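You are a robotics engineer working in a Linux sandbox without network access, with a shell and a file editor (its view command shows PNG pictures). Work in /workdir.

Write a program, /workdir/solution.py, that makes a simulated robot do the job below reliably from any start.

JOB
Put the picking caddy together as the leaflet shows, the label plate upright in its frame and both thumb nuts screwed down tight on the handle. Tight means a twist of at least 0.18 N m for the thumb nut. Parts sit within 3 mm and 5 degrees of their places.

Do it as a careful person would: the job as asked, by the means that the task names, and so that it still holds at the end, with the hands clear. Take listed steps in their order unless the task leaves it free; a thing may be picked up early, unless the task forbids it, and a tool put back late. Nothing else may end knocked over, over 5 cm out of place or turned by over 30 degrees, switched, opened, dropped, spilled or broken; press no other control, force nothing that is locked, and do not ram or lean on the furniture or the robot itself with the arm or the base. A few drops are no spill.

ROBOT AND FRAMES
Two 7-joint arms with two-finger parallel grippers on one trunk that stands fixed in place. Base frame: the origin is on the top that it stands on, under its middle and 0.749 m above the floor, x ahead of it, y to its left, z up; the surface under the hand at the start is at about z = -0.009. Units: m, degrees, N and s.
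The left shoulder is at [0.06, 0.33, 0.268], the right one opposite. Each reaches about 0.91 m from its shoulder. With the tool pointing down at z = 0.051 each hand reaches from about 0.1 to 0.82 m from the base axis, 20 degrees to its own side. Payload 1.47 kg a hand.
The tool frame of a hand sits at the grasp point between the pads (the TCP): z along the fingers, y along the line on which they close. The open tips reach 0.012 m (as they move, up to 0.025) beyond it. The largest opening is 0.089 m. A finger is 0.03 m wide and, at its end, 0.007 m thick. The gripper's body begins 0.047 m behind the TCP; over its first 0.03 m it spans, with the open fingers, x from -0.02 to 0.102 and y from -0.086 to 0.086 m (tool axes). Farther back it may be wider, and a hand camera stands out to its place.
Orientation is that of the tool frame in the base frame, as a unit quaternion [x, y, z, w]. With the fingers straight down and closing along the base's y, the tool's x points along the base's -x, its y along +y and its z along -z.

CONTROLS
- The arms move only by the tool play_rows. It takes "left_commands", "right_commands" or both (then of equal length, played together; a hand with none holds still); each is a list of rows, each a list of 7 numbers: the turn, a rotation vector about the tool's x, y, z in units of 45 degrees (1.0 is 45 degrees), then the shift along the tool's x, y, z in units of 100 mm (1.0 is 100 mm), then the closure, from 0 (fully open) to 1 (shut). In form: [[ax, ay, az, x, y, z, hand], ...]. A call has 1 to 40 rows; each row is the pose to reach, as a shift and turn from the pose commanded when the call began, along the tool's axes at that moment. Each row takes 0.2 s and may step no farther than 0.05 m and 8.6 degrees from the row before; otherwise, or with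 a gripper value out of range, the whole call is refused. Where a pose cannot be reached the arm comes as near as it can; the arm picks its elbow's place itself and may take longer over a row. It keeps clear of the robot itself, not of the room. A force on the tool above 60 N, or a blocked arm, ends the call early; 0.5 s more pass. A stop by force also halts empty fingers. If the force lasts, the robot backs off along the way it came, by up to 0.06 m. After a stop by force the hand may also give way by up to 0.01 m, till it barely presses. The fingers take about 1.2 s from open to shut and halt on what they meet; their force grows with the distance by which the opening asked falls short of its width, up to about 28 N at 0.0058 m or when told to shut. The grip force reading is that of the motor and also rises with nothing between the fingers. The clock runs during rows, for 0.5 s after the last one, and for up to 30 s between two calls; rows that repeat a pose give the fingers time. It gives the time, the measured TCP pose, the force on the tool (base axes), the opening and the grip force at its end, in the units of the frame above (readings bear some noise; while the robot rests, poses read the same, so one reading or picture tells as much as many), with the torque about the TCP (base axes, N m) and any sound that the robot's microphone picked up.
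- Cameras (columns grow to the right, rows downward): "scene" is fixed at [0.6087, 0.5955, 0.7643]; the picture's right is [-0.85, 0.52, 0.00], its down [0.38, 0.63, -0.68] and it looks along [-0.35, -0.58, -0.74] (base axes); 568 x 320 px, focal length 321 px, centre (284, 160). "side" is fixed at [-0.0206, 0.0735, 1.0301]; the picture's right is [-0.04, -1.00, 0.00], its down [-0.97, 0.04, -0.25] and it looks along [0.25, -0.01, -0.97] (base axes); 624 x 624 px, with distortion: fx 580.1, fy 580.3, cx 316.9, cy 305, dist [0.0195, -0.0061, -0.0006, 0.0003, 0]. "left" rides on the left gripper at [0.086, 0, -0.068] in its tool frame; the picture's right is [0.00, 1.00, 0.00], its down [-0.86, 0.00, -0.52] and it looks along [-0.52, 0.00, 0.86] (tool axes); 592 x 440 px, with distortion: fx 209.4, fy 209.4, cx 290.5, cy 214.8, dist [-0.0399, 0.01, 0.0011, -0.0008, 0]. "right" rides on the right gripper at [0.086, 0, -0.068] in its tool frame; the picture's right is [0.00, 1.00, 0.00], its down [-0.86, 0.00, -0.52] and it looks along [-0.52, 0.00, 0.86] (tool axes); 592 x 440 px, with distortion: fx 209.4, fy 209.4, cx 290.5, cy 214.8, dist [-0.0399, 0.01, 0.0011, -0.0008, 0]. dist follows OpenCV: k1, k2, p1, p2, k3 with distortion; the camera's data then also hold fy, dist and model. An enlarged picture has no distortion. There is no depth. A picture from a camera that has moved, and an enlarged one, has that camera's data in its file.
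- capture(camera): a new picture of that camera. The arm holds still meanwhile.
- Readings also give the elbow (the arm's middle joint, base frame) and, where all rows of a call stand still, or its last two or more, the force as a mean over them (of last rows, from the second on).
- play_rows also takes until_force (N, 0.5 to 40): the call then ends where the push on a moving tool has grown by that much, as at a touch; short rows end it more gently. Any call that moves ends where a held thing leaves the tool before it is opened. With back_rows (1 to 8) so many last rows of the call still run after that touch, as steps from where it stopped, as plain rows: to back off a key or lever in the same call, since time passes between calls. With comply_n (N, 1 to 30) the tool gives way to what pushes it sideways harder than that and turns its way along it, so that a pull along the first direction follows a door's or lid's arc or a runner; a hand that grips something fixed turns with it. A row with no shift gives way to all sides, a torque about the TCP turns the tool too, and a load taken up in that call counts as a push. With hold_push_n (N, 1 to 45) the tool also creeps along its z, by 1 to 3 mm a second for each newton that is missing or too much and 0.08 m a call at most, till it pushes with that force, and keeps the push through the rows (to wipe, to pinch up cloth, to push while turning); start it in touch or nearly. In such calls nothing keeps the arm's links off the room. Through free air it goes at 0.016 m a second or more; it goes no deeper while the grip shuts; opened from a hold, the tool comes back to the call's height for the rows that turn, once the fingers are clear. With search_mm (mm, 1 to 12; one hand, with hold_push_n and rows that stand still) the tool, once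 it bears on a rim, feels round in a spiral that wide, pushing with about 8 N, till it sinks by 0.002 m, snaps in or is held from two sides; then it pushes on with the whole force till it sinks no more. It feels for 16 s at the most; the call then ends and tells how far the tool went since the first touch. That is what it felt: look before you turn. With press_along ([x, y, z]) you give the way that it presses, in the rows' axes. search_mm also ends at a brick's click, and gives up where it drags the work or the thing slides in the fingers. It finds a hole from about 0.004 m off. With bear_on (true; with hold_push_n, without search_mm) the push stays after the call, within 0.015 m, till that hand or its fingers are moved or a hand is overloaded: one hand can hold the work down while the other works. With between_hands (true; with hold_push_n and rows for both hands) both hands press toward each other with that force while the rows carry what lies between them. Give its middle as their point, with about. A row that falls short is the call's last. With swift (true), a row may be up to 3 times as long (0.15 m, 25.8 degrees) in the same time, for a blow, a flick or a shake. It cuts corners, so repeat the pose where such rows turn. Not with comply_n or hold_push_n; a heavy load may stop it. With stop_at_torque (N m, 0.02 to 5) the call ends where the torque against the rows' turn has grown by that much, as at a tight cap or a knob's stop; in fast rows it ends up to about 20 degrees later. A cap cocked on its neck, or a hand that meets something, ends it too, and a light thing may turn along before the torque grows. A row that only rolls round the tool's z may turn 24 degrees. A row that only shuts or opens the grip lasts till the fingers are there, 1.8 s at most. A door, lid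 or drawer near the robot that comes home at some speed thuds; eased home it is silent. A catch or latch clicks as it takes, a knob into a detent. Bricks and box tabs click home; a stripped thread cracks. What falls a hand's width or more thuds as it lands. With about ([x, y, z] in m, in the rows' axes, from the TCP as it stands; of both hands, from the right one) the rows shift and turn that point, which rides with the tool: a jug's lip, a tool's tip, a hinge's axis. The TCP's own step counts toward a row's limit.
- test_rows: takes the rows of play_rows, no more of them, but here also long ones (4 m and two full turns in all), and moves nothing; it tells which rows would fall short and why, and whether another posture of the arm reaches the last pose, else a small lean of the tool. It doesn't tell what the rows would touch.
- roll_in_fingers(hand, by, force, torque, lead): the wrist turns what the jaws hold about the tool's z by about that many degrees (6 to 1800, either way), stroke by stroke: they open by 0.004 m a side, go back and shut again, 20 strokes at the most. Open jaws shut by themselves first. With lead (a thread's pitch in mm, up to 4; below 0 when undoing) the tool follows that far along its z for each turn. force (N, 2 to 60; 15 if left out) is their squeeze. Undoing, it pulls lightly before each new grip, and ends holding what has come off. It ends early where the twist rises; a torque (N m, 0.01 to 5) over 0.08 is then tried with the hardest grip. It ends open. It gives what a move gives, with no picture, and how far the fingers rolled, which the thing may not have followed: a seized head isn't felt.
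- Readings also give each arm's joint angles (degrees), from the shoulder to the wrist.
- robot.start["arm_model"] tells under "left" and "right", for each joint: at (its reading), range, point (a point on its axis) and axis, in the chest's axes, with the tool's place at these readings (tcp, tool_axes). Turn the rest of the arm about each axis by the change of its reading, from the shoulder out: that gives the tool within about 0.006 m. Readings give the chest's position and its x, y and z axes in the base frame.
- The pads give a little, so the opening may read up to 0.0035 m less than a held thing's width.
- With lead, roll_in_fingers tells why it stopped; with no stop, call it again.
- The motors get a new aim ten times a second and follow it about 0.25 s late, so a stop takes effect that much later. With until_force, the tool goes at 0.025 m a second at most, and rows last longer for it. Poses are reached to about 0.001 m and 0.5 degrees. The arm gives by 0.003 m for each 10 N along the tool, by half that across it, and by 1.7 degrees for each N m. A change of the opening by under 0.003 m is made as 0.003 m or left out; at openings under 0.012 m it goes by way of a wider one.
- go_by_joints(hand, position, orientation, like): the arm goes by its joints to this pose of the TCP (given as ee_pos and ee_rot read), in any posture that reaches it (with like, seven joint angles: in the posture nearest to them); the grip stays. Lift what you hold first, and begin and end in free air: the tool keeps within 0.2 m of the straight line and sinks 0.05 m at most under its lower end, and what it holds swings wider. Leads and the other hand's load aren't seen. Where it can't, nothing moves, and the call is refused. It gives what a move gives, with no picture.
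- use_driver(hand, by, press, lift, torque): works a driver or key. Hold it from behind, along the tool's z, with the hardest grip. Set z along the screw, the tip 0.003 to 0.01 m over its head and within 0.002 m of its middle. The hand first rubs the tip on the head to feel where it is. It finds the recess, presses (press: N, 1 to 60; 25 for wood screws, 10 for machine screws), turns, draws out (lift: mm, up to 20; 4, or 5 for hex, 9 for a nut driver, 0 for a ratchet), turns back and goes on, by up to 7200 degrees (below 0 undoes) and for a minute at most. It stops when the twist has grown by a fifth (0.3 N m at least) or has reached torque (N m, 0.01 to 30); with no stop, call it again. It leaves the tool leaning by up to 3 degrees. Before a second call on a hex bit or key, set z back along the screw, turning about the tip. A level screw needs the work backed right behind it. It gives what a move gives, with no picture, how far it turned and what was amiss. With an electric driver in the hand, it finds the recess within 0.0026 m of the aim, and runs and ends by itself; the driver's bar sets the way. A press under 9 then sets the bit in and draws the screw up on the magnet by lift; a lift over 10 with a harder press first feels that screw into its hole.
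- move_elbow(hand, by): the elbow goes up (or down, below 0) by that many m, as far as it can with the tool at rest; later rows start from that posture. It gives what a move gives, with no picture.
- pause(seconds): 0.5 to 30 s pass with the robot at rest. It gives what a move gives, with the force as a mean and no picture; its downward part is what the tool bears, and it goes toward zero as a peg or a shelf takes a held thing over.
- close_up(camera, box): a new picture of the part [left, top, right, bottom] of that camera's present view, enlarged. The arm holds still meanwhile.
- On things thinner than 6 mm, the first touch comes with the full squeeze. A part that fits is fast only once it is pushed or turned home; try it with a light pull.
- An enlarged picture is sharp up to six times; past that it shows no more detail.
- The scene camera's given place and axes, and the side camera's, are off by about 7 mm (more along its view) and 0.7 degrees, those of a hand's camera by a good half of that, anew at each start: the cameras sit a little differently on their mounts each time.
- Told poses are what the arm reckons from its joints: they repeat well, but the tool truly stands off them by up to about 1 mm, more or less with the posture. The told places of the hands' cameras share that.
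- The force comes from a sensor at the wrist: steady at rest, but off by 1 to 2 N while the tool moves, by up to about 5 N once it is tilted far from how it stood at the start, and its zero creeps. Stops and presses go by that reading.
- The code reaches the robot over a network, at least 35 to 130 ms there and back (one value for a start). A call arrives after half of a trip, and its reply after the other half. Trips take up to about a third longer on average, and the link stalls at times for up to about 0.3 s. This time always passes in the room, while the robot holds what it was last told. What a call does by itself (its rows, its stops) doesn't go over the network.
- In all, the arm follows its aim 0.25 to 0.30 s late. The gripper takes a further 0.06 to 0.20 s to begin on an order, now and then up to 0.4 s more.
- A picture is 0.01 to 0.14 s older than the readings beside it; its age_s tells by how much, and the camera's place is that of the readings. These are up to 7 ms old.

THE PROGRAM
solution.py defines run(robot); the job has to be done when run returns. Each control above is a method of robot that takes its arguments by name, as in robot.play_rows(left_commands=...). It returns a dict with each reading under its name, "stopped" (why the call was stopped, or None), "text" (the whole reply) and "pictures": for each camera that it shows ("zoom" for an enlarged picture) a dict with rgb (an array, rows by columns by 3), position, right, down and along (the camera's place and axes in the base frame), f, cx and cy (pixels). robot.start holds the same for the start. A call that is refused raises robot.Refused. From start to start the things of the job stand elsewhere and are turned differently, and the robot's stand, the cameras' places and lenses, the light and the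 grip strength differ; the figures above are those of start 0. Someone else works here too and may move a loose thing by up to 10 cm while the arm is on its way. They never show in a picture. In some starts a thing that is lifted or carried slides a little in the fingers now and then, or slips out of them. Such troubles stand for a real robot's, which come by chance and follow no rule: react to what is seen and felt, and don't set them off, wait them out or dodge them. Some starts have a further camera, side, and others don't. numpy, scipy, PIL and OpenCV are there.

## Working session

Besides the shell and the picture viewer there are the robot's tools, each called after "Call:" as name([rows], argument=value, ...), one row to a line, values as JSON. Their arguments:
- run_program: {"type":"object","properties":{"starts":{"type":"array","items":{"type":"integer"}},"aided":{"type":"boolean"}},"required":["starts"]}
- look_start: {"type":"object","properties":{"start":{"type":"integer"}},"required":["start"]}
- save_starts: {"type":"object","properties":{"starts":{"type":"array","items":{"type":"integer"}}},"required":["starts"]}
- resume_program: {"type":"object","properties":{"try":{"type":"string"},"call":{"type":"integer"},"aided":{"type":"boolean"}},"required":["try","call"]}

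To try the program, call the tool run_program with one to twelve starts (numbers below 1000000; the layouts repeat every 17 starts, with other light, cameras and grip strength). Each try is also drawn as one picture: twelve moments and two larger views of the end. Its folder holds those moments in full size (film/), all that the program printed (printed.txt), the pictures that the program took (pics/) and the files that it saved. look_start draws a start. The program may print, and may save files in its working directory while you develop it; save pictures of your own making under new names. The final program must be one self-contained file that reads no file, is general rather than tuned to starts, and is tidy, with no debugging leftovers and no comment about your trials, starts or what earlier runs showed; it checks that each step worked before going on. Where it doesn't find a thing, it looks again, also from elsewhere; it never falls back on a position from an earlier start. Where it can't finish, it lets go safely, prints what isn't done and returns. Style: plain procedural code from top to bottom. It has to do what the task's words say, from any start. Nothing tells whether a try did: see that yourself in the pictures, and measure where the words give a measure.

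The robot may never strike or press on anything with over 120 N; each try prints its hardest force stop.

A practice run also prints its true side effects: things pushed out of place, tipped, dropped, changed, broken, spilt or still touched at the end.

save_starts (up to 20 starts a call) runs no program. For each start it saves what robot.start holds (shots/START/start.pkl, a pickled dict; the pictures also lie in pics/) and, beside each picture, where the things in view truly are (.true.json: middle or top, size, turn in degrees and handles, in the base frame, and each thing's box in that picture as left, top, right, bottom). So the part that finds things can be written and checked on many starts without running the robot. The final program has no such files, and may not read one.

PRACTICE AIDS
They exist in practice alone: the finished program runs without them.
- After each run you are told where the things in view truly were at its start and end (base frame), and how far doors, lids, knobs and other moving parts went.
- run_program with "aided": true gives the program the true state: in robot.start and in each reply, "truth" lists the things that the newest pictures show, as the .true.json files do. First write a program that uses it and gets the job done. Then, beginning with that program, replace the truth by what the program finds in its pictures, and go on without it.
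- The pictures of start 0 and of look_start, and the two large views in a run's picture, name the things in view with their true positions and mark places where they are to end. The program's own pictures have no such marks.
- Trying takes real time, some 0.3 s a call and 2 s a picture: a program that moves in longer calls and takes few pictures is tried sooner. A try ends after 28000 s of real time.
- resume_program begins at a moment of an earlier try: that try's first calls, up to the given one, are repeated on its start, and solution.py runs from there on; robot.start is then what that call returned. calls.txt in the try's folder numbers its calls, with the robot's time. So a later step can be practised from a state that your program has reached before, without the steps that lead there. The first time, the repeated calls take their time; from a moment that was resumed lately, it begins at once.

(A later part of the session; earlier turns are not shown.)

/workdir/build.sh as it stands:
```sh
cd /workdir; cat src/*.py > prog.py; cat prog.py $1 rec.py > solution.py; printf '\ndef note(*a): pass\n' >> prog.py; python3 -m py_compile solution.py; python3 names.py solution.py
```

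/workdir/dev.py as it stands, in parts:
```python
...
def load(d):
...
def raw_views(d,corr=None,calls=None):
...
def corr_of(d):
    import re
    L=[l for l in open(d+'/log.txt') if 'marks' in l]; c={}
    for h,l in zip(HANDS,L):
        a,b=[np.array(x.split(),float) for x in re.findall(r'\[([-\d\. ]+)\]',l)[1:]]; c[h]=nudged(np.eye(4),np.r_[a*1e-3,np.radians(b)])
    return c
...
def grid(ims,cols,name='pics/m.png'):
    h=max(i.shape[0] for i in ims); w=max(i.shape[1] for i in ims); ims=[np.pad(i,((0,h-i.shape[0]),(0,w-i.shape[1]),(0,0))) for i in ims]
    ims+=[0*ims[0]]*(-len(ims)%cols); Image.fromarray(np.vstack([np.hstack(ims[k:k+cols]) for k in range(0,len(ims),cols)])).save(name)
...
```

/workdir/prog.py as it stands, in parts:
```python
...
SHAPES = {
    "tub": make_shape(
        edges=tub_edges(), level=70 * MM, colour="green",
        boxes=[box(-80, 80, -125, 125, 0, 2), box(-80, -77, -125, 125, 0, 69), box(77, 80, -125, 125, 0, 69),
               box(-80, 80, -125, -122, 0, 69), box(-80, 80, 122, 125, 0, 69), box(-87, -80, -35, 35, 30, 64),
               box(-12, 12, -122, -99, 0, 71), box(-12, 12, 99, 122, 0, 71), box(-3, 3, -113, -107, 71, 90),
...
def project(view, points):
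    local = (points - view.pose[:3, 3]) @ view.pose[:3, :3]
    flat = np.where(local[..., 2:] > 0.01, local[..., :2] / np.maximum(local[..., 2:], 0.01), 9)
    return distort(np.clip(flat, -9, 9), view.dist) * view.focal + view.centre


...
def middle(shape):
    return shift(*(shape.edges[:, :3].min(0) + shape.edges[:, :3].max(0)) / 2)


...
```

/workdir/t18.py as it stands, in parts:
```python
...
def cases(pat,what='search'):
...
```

Call:
run_program(starts=[0,2,9,10,16,18], aided=true)

```text
start 0: the program ran to its end; ended at 1675 s after 964 calls; force stops 0; side effects: none; picture: runs/019_start0/film.png
truly, at the start (base frame, m): long partition middle [0.381, -0.175, 0.029], turned -88.0 degrees; short divider middle [0.314, 0.442, 0.028], turned 2.0 degrees; short divider middle [0.316, 0.392, 0.028], turned 2.0 degrees; short divider middle [0.318, 0.343, 0.028], turned 2.0 degrees; short divider middle [0.321, 0.293, 0.028], turned 2.0 degrees; label plate middle [0.208, 0.343, 0.021], turned -88.0 degrees; carry handle middle [0.149, -0.164, 0.023], turned -161.0 degrees; thumb nut middle [0.281, -0.274, -0.001], turned -33.0 degrees; thumb nut middle [0.516, -0.152, -0.001], turned -4.0 degrees; leaflet middle [0.565, 0.199, 0.123], turned -72.0 degrees; caddy tub middle [0.265, 0.095, 0.036], turned -88.0 degrees
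truly, at the end (base frame, m): long partition middle [0.269, 0.094, 0.028], turned -88.0 degrees; short divider middle [0.228, 0.134, 0.027], turned 2.0 degrees; short divider middle [0.307, 0.138, 0.027], turned -177.0 degrees; short divider middle [0.232, 0.05, 0.027], turned -178.0 degrees; short divider middle [0.311, 0.054, 0.027], turned 3.0 degrees; label plate middle [0.187, 0.091, 0.05], turned -88.0 degrees; carry handle middle [0.269, 0.095, 0.095], turned 92.0 degrees; thumb nut middle [0.274, -0.016, 0.077], turned -100.0 degrees; thumb nut middle [0.265, 0.204, 0.077], turned -145.0 degrees; caddy tub middle [0.265, 0.094, 0.036], turned -88.0 degrees; leaflet middle [0.565, 0.199, 0.123], turned -72.0 degrees
[964] END 9

start 2: the program ran to its end; ended at 1258 s after 647 calls; force stops 0; side effects: none; picture: runs/019_start2/film.png
truly, at the start (base frame, m): long partition middle [0.406, 0.0, 0.029], turned -96.0 degrees; short divider middle [0.431, 0.621, 0.028], turned -6.0 degrees; short divider middle [0.425, 0.571, 0.028], turned -6.0 degrees; short divider middle [0.42, 0.522, 0.028], turned -6.0 degrees; short divider middle [0.415, 0.472, 0.028], turned -6.0 degrees; label plate middle [0.311, 0.538, 0.021], turned -96.0 degrees; carry handle middle [0.195, -0.114, 0.023], turned 21.0 degrees; thumb nut middle [0.488, 0.043, -0.001], turned 23.0 degrees; thumb nut middle [0.583, 0.007, -0.001], turned -76.0 degrees; caddy tub middle [0.331, 0.285, 0.036], turned -96.0 degrees; leaflet middle [0.614, 0.359, 0.124], turned -98.0 degrees
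truly, at the end (base frame, m): long partition middle [0.336, 0.285, 0.028], turned -95.0 degrees; short divider middle [0.3, 0.33, 0.027], turned -5.0 degrees; short divider middle [0.378, 0.323, 0.027], turned -6.0 degrees; short divider middle [0.293, 0.247, 0.027], turned -5.0 degrees; short divider middle [0.371, 0.239, 0.027], turned -6.0 degrees; label plate middle [0.254, 0.292, 0.05], turned -96.0 degrees; carry handle middle [0.336, 0.284, 0.095], turned -96.0 degrees; thumb nut middle [0.346, 0.394, 0.077], turned 70.0 degrees; thumb nut middle [0.325, 0.175, 0.077], turned -21.0 degrees; caddy tub middle [0.332, 0.285, 0.036], turned -96.0 degrees; leaflet middle [0.612, 0.359, 0.124], turned -99.0 degrees
[647] END 9

start 9: the program ran to its end; ended at 3638 s after 4720 calls; force stops 0; side effects: none; picture: runs/019_start9/film.png
truly, at the start (base frame, m): long partition middle [0.355, -0.365, 0.035], turned -97.0 degrees; short divider middle [0.387, 0.255, 0.033], turned -7.0 degrees; short divider middle [0.381, 0.205, 0.033], turned -7.0 degrees; short divider middle [0.375, 0.156, 0.033], turned -7.0 degrees; short divider middle [0.37, 0.106, 0.033], turned -7.0 degrees; label plate middle [0.267, 0.173, 0.026], turned -97.0 degrees; carry handle middle [0.468, -0.438, 0.028], turned -100.0 degrees; thumb nut middle [0.118, -0.266, 0.004], turned -7.0 degrees; thumb nut middle [0.293, -0.315, 0.004], turned 172.0 degrees; leaflet middle [0.63, -0.074, 0.129], turned -107.0 degrees; caddy tub middle [0.284, -0.08, 0.041], turned -97.0 degrees
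truly, at the end (base frame, m): long partition middle [0.286, -0.079, 0.034], turned 83.0 degrees; short divider middle [0.252, -0.033, 0.032], turned 173.0 degrees; short divider middle [0.331, -0.042, 0.032], turned 173.0 degrees; short divider middle [0.243, -0.116, 0.032], turned -7.0 degrees; short divider middle [0.32, -0.125, 0.032], turned -6.0 degrees; label plate middle [0.205, -0.07, 0.055], turned 83.0 degrees; carry handle middle [0.287, -0.079, 0.1], turned 84.0 degrees; thumb nut middle [0.118, -0.27, 0.004], turned -8.0 degrees; thumb nut middle [0.274, -0.189, 0.082], turned 22.0 degrees
[4720] END 8

start 10: the program ran to its end; ended at 1835 s after 1112 calls; force stops 0; side effects: none; picture: runs/019_start10/film.png
truly, at the start (base frame, m): long partition middle [0.405, -0.28, 0.029], turned -85.0 degrees; short divider middle [0.316, 0.335, 0.027], turned 5.0 degrees; short divider middle [0.32, 0.285, 0.027], turned 5.0 degrees; short divider middle [0.324, 0.235, 0.027], turned 5.0 degrees; short divider middle [0.328, 0.185, 0.027], turned 5.0 degrees; label plate middle [0.214, 0.231, 0.02], turned -85.0 degrees; carry handle middle [0.324, -0.322, 0.022], turned -101.0 degrees; thumb nut middle [0.545, -0.263, -0.002], turned -137.0 degrees; thumb nut middle [0.204, -0.372, -0.002], turned -158.0 degrees; leaflet middle [0.562, 0.021, 0.123], turned -90.0 degrees; caddy tub middle [0.28, -0.014, 0.035], turned -85.0 degrees
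truly, at the end (base frame, m): long partition middle [0.284, -0.014, 0.028], turned -86.0 degrees; short divider middle [0.241, 0.025, 0.026], turned 4.0 degrees; short divider middle [0.32, 0.031, 0.026], turned 4.0 degrees; short divider middle [0.247, -0.059, 0.026], turned -176.0 degrees; short divider middle [0.326, -0.053, 0.026], turned 4.0 degrees; label plate middle [0.201, -0.02, 0.049], turned -86.0 degrees; carry handle middle [0.284, -0.014, 0.094], turned -86.0 degrees; thumb nut middle [0.276, 0.095, 0.076], turned -104.0 degrees; thumb nut middle [0.291, -0.124, 0.076], turned -11.0 degrees; caddy tub middle [0.28, -0.015, 0.035], turned -86.0 degrees; leaflet middle [0.569, 0.022, 0.123], turned -88.0 degrees
[1112] END 9

start 16: the program ran to its end; ended at 2211 s after 1991 calls; force stops 0; side effects: none; picture: runs/019_start16/film.png
truly, at the start (base frame, m): long partition middle [0.424, -0.238, 0.033], turned -85.0 degrees; short divider middle [0.326, 0.375, 0.032], turned 5.0 degrees; short divider middle [0.331, 0.325, 0.032], turned 5.0 degrees; short divider middle [0.336, 0.276, 0.032], turned 5.0 degrees; short divider middle [0.34, 0.226, 0.032], turned 5.0 degrees; label plate middle [0.226, 0.27, 0.025], turned -85.0 degrees; carry handle middle [0.384, -0.253, 0.027], turned -86.0 degrees; thumb nut middle [0.128, -0.033, 0.003], turned -149.0 degrees; thumb nut middle [0.312, -0.224, 0.003], turned -121.0 degrees; leaflet middle [0.615, 0.003, 0.127], turned -96.0 degrees; caddy tub middle [0.295, 0.026, 0.04], turned -85.0 degrees
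truly, at the end (base frame, m): long partition middle [0.299, 0.026, 0.032], turned -84.0 degrees; short divider middle [0.256, 0.064, 0.031], turned 5.0 degrees; short divider middle [0.335, 0.072, 0.031], turned -174.0 degrees; short divider middle [0.264, -0.02, 0.031], turned 6.0 degrees; short divider middle [0.343, -0.011, 0.031], turned 6.0 degrees; label plate middle [0.218, 0.018, 0.054], turned -84.0 degrees; carry handle middle [0.299, 0.026, 0.099], turned -84.0 degrees; thumb nut middle [0.287, 0.136, 0.081], turned -59.0 degrees; thumb nut middle [0.316, -0.063, 0.086], turned 160.0 degrees; caddy tub middle [0.295, 0.026, 0.04], turned -84.0 degrees; leaflet middle [0.615, 0.003, 0.127], turned -96.0 degrees
[1991] END 8

start 18: the program ran to its end; ended at 2482 s after 1713 calls; force stops 0; side effects: none; picture: runs/019_start18/film.png
truly, at the start (base frame, m): long partition middle [0.375, -0.181, 0.029], turned -89.0 degrees; short divider middle [0.321, 0.438, 0.028], turned 1.0 degrees; short divider middle [0.322, 0.388, 0.028], turned 1.0 degrees; short divider middle [0.323, 0.338, 0.028], turned 1.0 degrees; short divider middle [0.324, 0.288, 0.028], turned 1.0 degrees; label plate middle [0.213, 0.34, 0.021], turned -89.0 degrees; carry handle middle [0.27, -0.206, 0.023], turned -83.0 degrees; thumb nut middle [0.13, 0.018, -0.001], turned 30.0 degrees; thumb nut middle [0.095, -0.193, -0.001], turned 72.0 degrees; leaflet middle [0.5, 0.15, 0.123], turned -89.0 degrees; caddy tub middle [0.265, 0.091, 0.036], turned -89.0 degrees
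truly, at the end (base frame, m): long partition middle [0.269, 0.091, 0.028], turned -88.0 degrees; short divider middle [0.228, 0.132, 0.027], turned 1.0 degrees; short divider middle [0.307, 0.135, 0.027], turned 2.0 degrees; short divider middle [0.394, 0.118, 0.007], turned -89.0 degrees; short divider middle [0.31, 0.051, 0.027], turned 2.0 degrees; label plate middle [0.186, 0.089, 0.05], turned -88.0 degrees; carry handle middle [0.269, 0.091, 0.095], turned -88.0 degrees; thumb nut middle [0.265, 0.202, 0.076], turned 35.0 degrees; thumb nut middle [0.139, -0.093, 0.004], turned 0.0 degrees; caddy tub middle [0.265, 0.092, 0.036], turned -88.0 degrees; leaflet middle [0.505, 0.151, 0.123], turned -89.0 degrees
[1713] END 7
```

```bash
cd /workdir; python3 tb.py 019 520
```

```text
== 019_start0 done 9 calls 964
  divi: 139@Lseat0 DROPsv=(0.36,0.25,0.01)t108/0.73 188@Rhand14p 212@Lseat0 DONE
  divi: 245@Lseat0 DROPsv=(0.43,0.17,-0.01)t90/0.67 292@Lhand14p 315@Rseat0 DONE
  labe: 399@Lseat6 DROPsv=(0.26,0.34,-0.01)t90/0.58 476@Rhand16p 501@Lseat1 DONE
  hand: 540@Lseat1 DROPsv=(0.14,-0.12,0.00)t95/0.68 616@Lhand12 643@Rseat1 DONE
  nut: 683@Rseat1 DROPsv=(0.28,-0.27,-0.00)t0/0.77 734@Rseat1f 766@Rseat0 DONE
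  nut: 790@Rseat0 DROPsvsssv=(0.49,-0.13,0.00)t91/0.45 892@Rtable14 913@Rseat1f 944@Rseat0 DONE
== 019_start2 done 9 calls 647
  divi: 137@Lseat0 DROPsv=(0.30,0.24,0.07)t52/0.84 188@Lhand10 210@Rseat1 DONE
  labe: 308@Lseat2 DROPsv=(0.33,0.64,0.02)t179/0.70 353@Lhand12 376@Rseat4f DONE
  nut: 453@Lseat0 DROPsv=(0.69,0.08,-0.00)t179/0.66 497@Rtable14 522@Ltable14 542@Lseat0f 572@Lseat0 DONE
== 019_start9 done 8 calls 4720
  divi: 107@Rseat0 DROPsv=(0.35,0.08,0.02)t90/0.75 154@Lhand12p 177@Rseat1f DONE
  divi: 244@Rseat0 DROPsv=(0.49,0.15,-0.00)t90/0.71 291@Lhand11p 314@Rseat1 DONE
  divi: 354@Lseat0 DROPsv=(0.45,0.20,-0.00)t90/0.75 399@Lhand11p 423@Rseat0 DONE
  labe: 457@Rseat0 DROPs*6=(0.16,0.22,-0.00)t89/0.62 795@NUDGEsv=(0.18,0.16,-0.00)t90/0.64 880@Lhand15p 906@Rseat2f DONE
  hand: 943@Rseat0 DROPsv=(0.47,-0.44,0.02)t0/0.56 994@Rseat1 DONE
  nut: 1032@Rseat1 nut?0.02/0.0 <it is not where it was>sv=(0.20,-0.30,0.00)t1/0.73 1111@Lseat6 DROPsv=(0.27,-0.31,0.00)t180/0.65 1167@Rtable14 nut?0.45/0.02 <it is not where it was>sv=(0.27,-0.31,0.00)t180/0.63 1218@Ltable14 nut?0.47/0.05 <it is not where it was>sv=(0.27,-0.31,0.00)t180/0.64 1269@Rtable15 1293@Ltable14 1313@Lseat0 1348@Rseat1 DONE
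   1519@NUDGEsv=(0.12,-0.27,0.00)t1/0.75 1755@NUDGEsv=(0.12,-0.27,0.00)t1/0.76 2378@NUDGEsv=(0.12,-0.27,0.00)t1/0.67 2607@NUDGEsv=(0.12,-0.27,0.00)t0/0.77 2973@NUDGEsv=(0.12,-0.27,0.00)t1/0.75 3237@NUDGEsv=(0.12,-0.27,0.01)t0/0.76 3863@NUDGEsv=(0.12,-0.27,0.00)t1/0.76 <no hand can get at it> FAILED
== 019_start10 done 9 calls 1112
  part: 67@Rseat0 DROPsv=(0.45,-0.27,0.01)t106/0.73 112@NUDGEsv=(0.45,-0.28,0.01)t106/0.79 147@NUDGEsv=(0.46,-0.29,0.01)t105/0.82 184@NUDGEsv=(0.46,-0.29,0.01)t105/0.86 221@NUDGEsv=(0.46,-0.29,0.01)t105/0.87 259@Rhand14p 286@Lseat0 DONE
  divi: 327@Lseat0 DROPsv=(0.33,0.15,0.01)t91/0.72 372@Lhand11p 395@Rseat1 DONE
  divi: 429@Rseat0 DROPsv=(0.34,0.18,0.01)t90/0.69 479@Lhand12p 502@Rseat1 DONE
  labe: 605@Lseat3 DROPsv=(0.23,0.17,-0.01)t91/0.55 655@Rhand21p 679@Lhand12 705@Rseat1 DONE
  hand: 740@Rseat0 DROPsv=(0.32,-0.32,0.02)t0/0.63 791@Rseat1f 832@Lseat0f DONE
  nut: 872@Rseat4 DROPsvsvsv=(0.26,-0.37,-0.00)t1/0.63 1007@Rseat1f 1038@Rseat0 DONE
== 019_start16 done 8 calls 1991
  part: 69@Rseat0 DROPsv=(0.40,-0.22,0.04)t35/0.47 114@Rseat9 <the fingers did not get it>sv=(0.41,-0.22,0.04)t31/0.77 197@Lseat7 <the fingers did not get it>sv=(0.41,-0.22,0.04)t31/0.75 278@Rseat12 <the fingers did not get it>sv=(0.41,-0.22,0.04)t31/0.77 359@Rseat13 <the fingers did not get it>sv=(0.41,-0.22,0.04)t31/0.74 440@Lseat18 <the fingers did not get it>sv=(0.41,-0.22,0.04)t31/0.78 521@Rhand20 546@Lseat0 DONE
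  divi: 651@Lseat0 DROPsv=(0.37,0.33,0.03)t7/0.72 698@Lseat0f DONE
  divi: 731@Lseat0 DROPsv=(0.41,0.35,-0.00)t90/0.67 777@Lhand16p <there is no free way> 806@Rseat4 <there is no free way> 840@Lhand11p SLIPsv=(0.44,-0.17,0.01)t71/0.67 916@Rhand12p 940@Lseat1f DONE
  labe: 977@Lseat3 DROPsv=(0.23,0.27,0.02)t0/0.58 1027@Lseat3 DONE
  nut: 1126@Lseat0 DROPs*13 FAILED
  nut: 1895@Lseat3 DROPsv=(0.13,-0.03,0.00)t0/0.75 1940@Lseat3 1971@Lseat0 DONE
== 019_start18 done 7 calls 1713
  divi: 141@Lseat0 DROPsv=(0.39,0.10,0.01)t55/0.54 188@NUDGEsv=(0.39,0.11,0.01)t56/0.59 225@NUDGEsv=(0.39,0.11,0.01)t122/0.63 264@NUDGEs*12=(0.11,0.36,0.00)t90/0.47 <no hand can get at it> FAILED
  divi: 757@Lseat0 DROPsv=(0.34,0.39,0.03)t0/0.62 804@Lseat1f DONE
  labe: 879@Lseat6 <the fingers did not get it>svsvsv=(0.21,0.34,0.02)t2/0.46 1038@Lseat7 <the fingers did not get it>sv=(0.21,0.34,0.02)t0/0.46 1105@Lseat9 DROPsv=(0.27,0.30,-0.01)t90/0.55 1154@Lhand14p 1176@Rseat4 DONE
  nut: 1297@Lseat6 DROPs*13 FAILED
```

```bash
cd /workdir && L() { awk -F'[][]' -v a=$2 -v b=$3 '($2>=a && $2<=b)' runs/019_start$1/log.txt | grep -v -E "search|verify|located" | sed 's/  */ /g' | cut -c1-${4:-170}; echo; }; L 9 1519 2990; L 10 112 190; L 16 114 300 220; L 16 777 842; L 18 188 270; L 18 879 1060 220
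```

```text
[1519] nudge nut right 3.3 [ 0.1 52.24 0.03 97.76 -30.31 17.5 ] [-0.017 0.098]
[1523] touch [0.1 0.7 0.6] [1.1, -0.7, 0.4]
[1524] play 16.0 0.3 [1.5, -2.9, 4.8] 0.0 []
[1524] dragged [ -0.1 0. -15.4] [1.5, -2.9, 4.8]
[1755] nudge nut right 3.6 [ 0.1 53.69 0.03 276.31 -30.31 17.5 ] [-0.017 0.098]
[1760] touch [0.2 0.7 1. ] [1.3, -1.0, 0.9]
[1761] play 16.1 0.2 [1.3, -3.3, 5.0] 0.0 []
[1761] dragged [ 0.3 0.1 -15.1] [1.3, -3.3, 5.0]
[2378] nudge nut right 7.5 [ 0.1 42.18 0.04 317.82 0. 50. ] [ 0.094 -0.034]
[2383] touch [0.3 0.1 2.7] [1.8, -1.1, 1.2]
[2384] play 16.2 0.1 [-0.2, -0.8, 4.8] 0.0 []
[2384] dragged [ -0.3 0.8 -13.5] [-0.2, -0.8, 4.8]
[2607] nudge nut right 3.7 [ 0.1 53.29 0.03 126.71 -35. 0. ] [0.017 0.098]
[2611] touch [0.2 0.7 0.7] [1.7, -1.3, 0.9]
[2612] play 16.0 0.3 [0.7, -2.8, 4.4] 0.0 []
[2612] dragged [ -0.4 0.3 -15.3] [0.7, -2.8, 4.4]
[2973] nudge nut right 4.5 [ 0.1 51.33 0.03 308.67 -50. 0. ] [0.017 0.098]
[2978] touch [0.1 0.7 0.6] [2.0, -1.3, 0.6]
[2979] play 14.8 0.5 [1.9, -5.2, 4.9] 0.0 []
[2979] dragged [ -0.4 -0.7 -14.1] [1.9, -5.2, 4.9]

[112] nudge partition right 0.0 [ 0.41 9.54 0.03 170.46 0. 0. ] [ 0.003 -0.02 ]
[116] touch [ 0.4 -0. 0.6] [-0.3, 0.1, 0.7]
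[117] dragged [2.1 1.1 0.1] [-0.3, 0.6, 5.4]
[118] play 3.7 0.4 [-0.4, -0.1, 0.3] 0.0 []
[147] nudge partition right 0.0 [ 0.41 6.88 0.03 203.12 -0. 0. ] [ 0.031 -0.026]
[151] touch [ 0.5 -0.2 -0.2] [-0.3, -0.3, 0.6]
[152] play 7.0 0.1 [-1.1, 1.4, 4.0] 0.0 []
[152] dragged [ 0.3 0.3 -7.2] [-1.1, 1.4, 4.0]
[184] nudge partition right 0.0 [ 0.41 6.22 0.03 173.78 0. 0. ] [ 0.031 -0.026]
[188] touch [ 0.5 -0.1 0.1] [0.1, -0.3, 1.2]
[189] play 7.3 0.2 [-0.5, 0.0, 3.1] 0.0 []
[189] dragged [-0. -0.7 -7.2] [-0.5, 0.0, 3.1]

[114] plan partition right seat9.8 [ 0.35 25.32 0.07 78.07 29.02 -29.57] [ 0.4 52.5 0.07 222.9 -29.87 -2.82] 1 0.004 [45. 0. 67.]
[124] refit partition 4 [ 3. -0.2 2.1] [-0.3 3.2 -0.3] 0.65 0.73
[126] gripped 0.0141 [-0.2, 0.5, 0.5] [ 0.5 0. -0.3]
[128] SETBACK partition the fingers did not get it
[197] plan partition left seat7.4 [ 0.6 -57.31 0.07 156.13 16.14 -29.13] [ 0.35 -47.97 0.07 143.37 17.92 1.69] 1 0.004 [-45. 0. 67.]
[207] refit partition 4 [-0.8 -0.3 0.4] [-0.1 -0.4 -0.1] 0.82 0.67
[209] gripped 0.0141 [0.0, 0.3, 1.1] [ 0.1 0.2 -0.2]
[211] SETBACK partition the fingers did not get it
[278] plan partition right seat12.9 [ 0.36 25.37 0.07 253.46 16.15 -28.99] [ 0.46 59.54 0.07 215.86 17.92 1.69] 1 0.004 [-45. 0. 67.]
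[288] refit partition 4 [0.3 0.1 0.3] [0.1 0. 0.1] 0.73 0.97
[290] gripped 0.0141 [0.1, 0.4, 0.2] [-0.1 0.1 -0.1]
[292] SETBACK partition the fingers did not get it

[777] plan divider left hand16.9 [ 0.36 4.46 0.01 203.06 0.46 -0.37] [ 0.32 -21.33 0.22 201.16 -45. -0.32] 1 0.064 [18. 0. 32.]
[785] refit divider 2 [-0. -0.3 0.2] [-0. 0. -0.1] 0.71 0.97
[787] gripped 0.0639 [0.6, 0.2, 2.5] [-0.1 -0.1 1.2]
[803] SETBACK divider there is no free way
[806] plan divider right seat4.1 [ 0.57 62.45 0.23 117.64 44.97 -0.41] [ 0.45 61.73 0.06 303.67 -0. 0. ] 1 0.003 [-18. 0. 64.]
[814] refit divider held 2 [-0.4 1.5 -0. ] [-0. 0.1 -0.5] 0.78 0.78
[816] gripped 0.0027 [0.4, 0.4, -0.2] [ 0.1 0. -0.4]
[834] SETBACK divider there is no free way
[840] plan divider left hand11.8 [ 0.31 -22.79 0.22 112.01 -44.82 0.44] [ 0.6 -59.96 0.22 149.96 -45.14 0. ] 1 0.074 [ 0. 0. 32.]

[188] nudge divider right 0.7 [ 0.54 52.71 0.03 217.29 -0. 0. ] [-0.003 0.02 ]
[192] touch [0.2 0.1 0.2] [0.2, -0.1, -0.1]
[193] dragged [ 0.8 -0.3 -2.6] [-0.2, -0.9, 2.7]
[225] nudge divider left 1.1 [ 0.4 -34.29 0.03 124.29 0. -0. ] [-0.003 0.02 ]
[229] touch [ 0.5 -0.3 0.5] [0.2, -0.2, 0.9]
[230] dragged [ 0.8 -1.7 -2.1] [-0.8, -2.2, 4.3]
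[264] nudge divider right 2.0 [ 0.56 52.66 0.04 307.34 0. -0. ] [-0.003 0.02 ]
[268] touch [ 0.1 -0.2 0.1] [0.4, 0.1, 0.0]
[269] play 3.8 0.3 [-1.2, -3.8, 4.9] 0.0 []
[269] dragged [ 0.3 -1.3 -3.5] [-1.2, -3.8, 4.9]

[879] plan label left seat6.2 [ 0.15 4.12 0.06 268.08 -17.99 -0.69] [ 0.27 -62.61 0.09 154.39 17.99 0.56] 5 0.003 [ 0. 0. 50.]
[887] refit label 2 [0.6 1.6 0.7] [ 0. -0. -1.1] 0.66 0.98
[888] play 31.5 0.8 [0.6, 0.0, 0.9] 0.0179 []
[888] gripped 0.0179 [0.6, 0.0, 0.9] [ 1.6 0.2 31.5]
[890] SETBACK label the fingers did not get it
[1038] plan label left seat7.9 [ 0.15 7.5 0.06 264.25 0.56 1.66] [ 0.28 -63.42 0.09 155.2 -0. -0. ] 1 0.003 [-12. 0. 50.]
[1046] refit label 2 [-0.8 0.3 -0.2] [-0.7 -1.5 -0.6] 0.64 0.95
[1047] play 19.8 0.3 [0.5, -0.2, 0.6] 0.0177 []
[1047] gripped 0.0177 [0.5, -0.2, 0.6] [ 0.5 -1.3 19.7]
[1049] SETBACK label the fingers did not get it
```

```bash
cd /workdir && cat > t19.py <<'E'
from t18 import *
want=[('9',1519,(0.118,-0.266,0.004)),('10',70,(0.45,-0.27,0.01)),('16',114,(0.41,-0.22,0.04)),('16',1126,(0.316,-0.063,0.086)),('18',141,(0.39,0.10,0.01)),('18',264,(0.394,0.118,0.007)),('18',1297,(0.139,-0.093,0.004)),('18',879,(0.213,0.34,0.02)),('0',790,(0.49,-0.13,0.0))]
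ims=[]; C=list(cases('019*'))
for s,k,p in want:
        c=[c for c in C if c.d[14:]==s and c.call>k][0]
        V=raw_views(c.d,corr_of(c.d),c.C); print(s,c.call,[(round(float(m),2),round(np.linalg.norm((q@middle(SHAPES[c.kind]))[:3,3]-p)*1e3)) for m,q in c.likely[:4]])
        for v in V[:3:2]:
            n=120 if c.kind=='nut' and s!='9' else 240
            u=project(v,np.array(p)); im=cv2.resize(cv2.getRectSubPix(v.rgb,(n,n),tuple(u.astype(float))),(240,240),interpolation=cv2.INTER_CUBIC); im=(255*(im/255)**0.75).astype(np.uint8); cv2.putText(im,'%s %d'%(c.d[14:],c.call),(2,12),0,0.45,(255,255,255)); ims.append(im)
grid(ims,6)
E
OMP_NUM_THREADS=1 python3 t19.py
```

```text
9 1551 [(0.66, 1), (0.66, 1), (0.66, 1), (0.66, 1)]
10 97 [(0.75, 6), (0.73, 6), (0.72, 6), (0.55, 10)]
16 160 [(0.7, 5), (0.7, 4), (0.56, 6), (0.51, 13)]
16 1153 [(0.37, 237), (0.37, 234), (0.36, 246), (0.35, 266)]
18 169 [(0.65, 4), (0.3, 62), (0.29, 45), (0.29, 53)]
18 286 [(0.36, 56), (0.33, 59), (0.32, 69), (0.27, 57)]
18 1325 [(0.36, 131), (0.33, 121), (0.33, 182), (0.32, 181)]
18 916 [(0.57, 1), (0.29, 65), (0.27, 56), (0.26, 58)]
0 818 [(0.47, 242), (0.44, 243), (0.31, 210), (0.24, 234)]
```

View /workdir/pics/m.png

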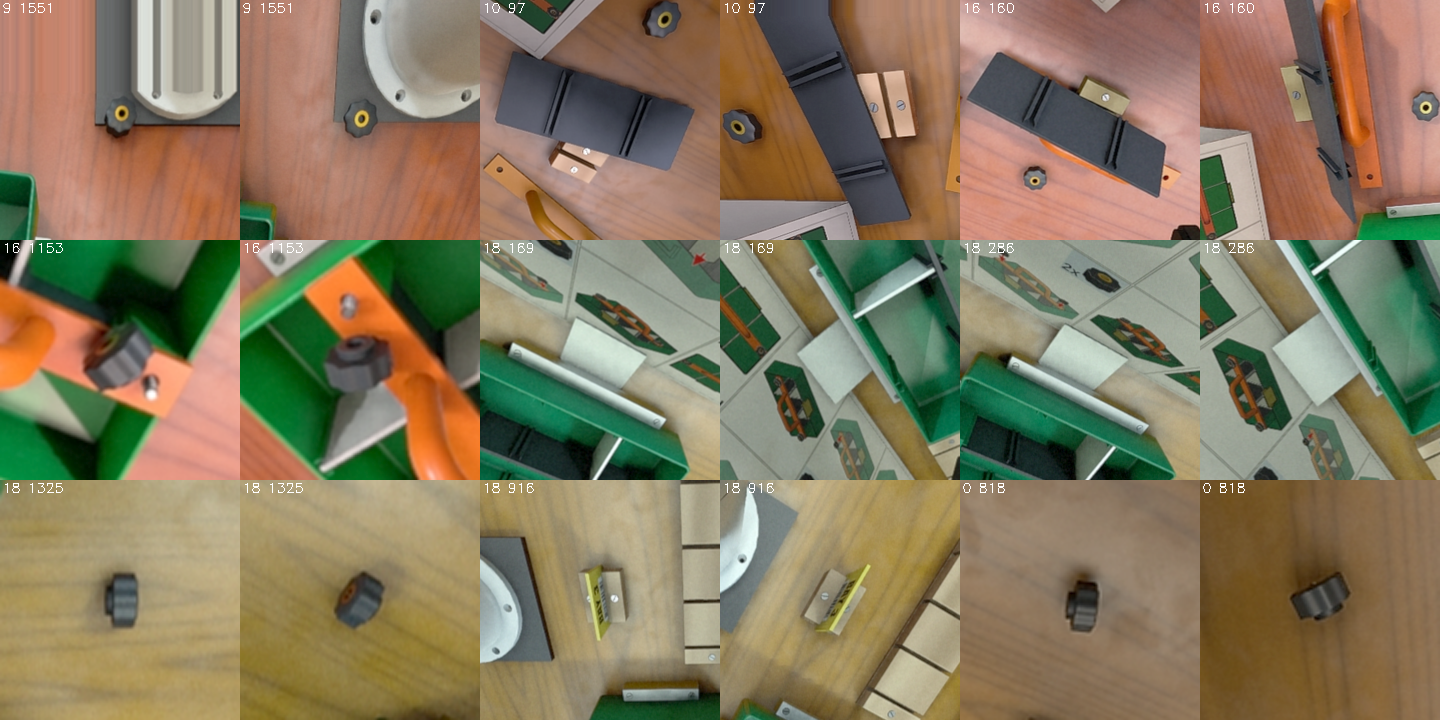

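```bash
cd /workdir && OMP_NUM_THREADS=1 python3 - <<'E'
from dev import *
def show(d,a,b):
    _,log=load('runs/'+d); last=None
    for k in range(a-1,b):
        n,x,r=log[k]
        if n=='close_up': continue
        h=x.get('hand') or list(x)[0][:-9]; T=' '.join(l for l in r['text'].split('\n') if not l.startswith(('left_','right_','chest','clock')))[:230]
        if n=='test_rows':
            if T[:60]!=last: print(k+1,'test',T)
            last=T[:60]
        else: print(k+1,n[:4],h,r[h+'_ee_pos'],r[h+'_elbow'],np.round(r[h+'_joint angles']).astype(int),T)
show('019_start18',877,888); print(); show('019_start16',816,836)
E
```

```text
877 test every row is in reach
881 play left [0.2124, 0.3511, 0.1071] [-0.1489, 0.218, 0.4478] [-29 -63  -3 181  14  70  57] left joints allow a turn about the tool's z of: [220.0, -70.0]
882 play left [0.2132, 0.351, 0.0933] [-0.095, 0.156, 0.453] [-44 -61  19 181  33  73  42] left joints allow a turn about the tool's z of: [220.0, -20.0]
885 play left [0.2626, 0.358, 0.1075] [-0.049, 0.1951, 0.51] [-44 -45  23 172  36  65  43] left joints allow a turn about the tool's z of: [300.0, -160.0]
887 play left [0.2129, 0.3507, 0.0932] [-0.095, 0.155, 0.4529] [-44 -61  20 181  34  73  42] left joints allow a turn about the tool's z of: [220.0, -20.0]
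888 play left [0.2131, 0.3508, 0.0933] [-0.095, 0.155, 0.4529] [-44 -61  20 181  34  73  42] left hand out of reach, approached as far as the arm can: row 1 (row 1: the arm would meet the robot's body; short by 0.009 m and 1.0 degrees) left joints allow a turn about the tool's z of: [220.0, -20.0]

816 play right [0.3233, 0.1776, 0.2336] [0.2879, -0.2949, 0.4561] [176 -50 -88 104 120 -38 -78] right joints allow a turn about the tool's z of: [250.0, -100.0]
817 play left [0.3601, 0.2138, 0.2236] [-0.04, 0.3698, 0.5459] [ 13 -31 -18 153  40  64 -24] left joints allow a turn about the tool's z of: [230.0, -210.0]
818 play left [0.36, 0.2291, 0.2388] [-0.0459, 0.37, 0.543] [ 11 -32 -20 151  38  68 -23] left joints allow a turn about the tool's z of: [230.0, -210.0]
819 test every row is in reach
820 play left [0.189, 0.6865, 0.3206] [-0.0381, 0.3251, 0.549] [-22 -26 -38 121 -16  81  15] left joints allow a turn about the tool's z of: [240.0, -170.0]
821 move left [0.189, 0.6865, 0.3205] [-0.0171, 0.3121, 0.555] [-33 -23 -30 121 -12  79  11] left hand out of reach, approached as far as the arm can: row 1
822 test right hand would fall short: row 1, 2, 3, 4, 5 (row 1: joint 1 at its end (1 is at the shoulder); short by 0.037 m and 48.0 degrees; another posture of the arm reaches the last pose)
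825 test right hand would fall short: row 1, 2, 3, 4, 5, 6 (row 1: joint 1 at its end (1 is at the shoulder); short by 0.027 m and 0.0 degrees; another posture of the arm reaches the last pose)
827 test right hand would fall short: row 1 (row 1: joint 1 at its end (1 is at the shoulder); short by 0.026 m and 0.0 degrees; another posture of the arm reaches the last pose)
828 test every row is in reach
829 play right [0.3228, 0.1768, 0.2375] [0.2879, -0.296, 0.4569] [175 -50 -88 104 120 -38 -78] right joints allow a turn about the tool's z of: [250.0, -100.0]
830 test right hand would fall short: row 1, 2, 3, 4, 5 (row 1: joint 1 at its end (1 is at the shoulder); short by 0.037 m and 48.0 degrees; another posture of the arm reaches the last pose)
833 test right hand would fall short: row 1, 2, 3, 4, 5, 6 (row 1: joint 1 at its end (1 is at the shoulder); short by 0.022 m and 0.0 degrees; another posture of the arm reaches the last pose)
835 test right hand would fall short: row 1, 2, 3 (row 1: joint 1 at its end (1 is at the shoulder); short by 0.081 m and 23.0 degrees; another posture of the arm reaches the last pose)
```

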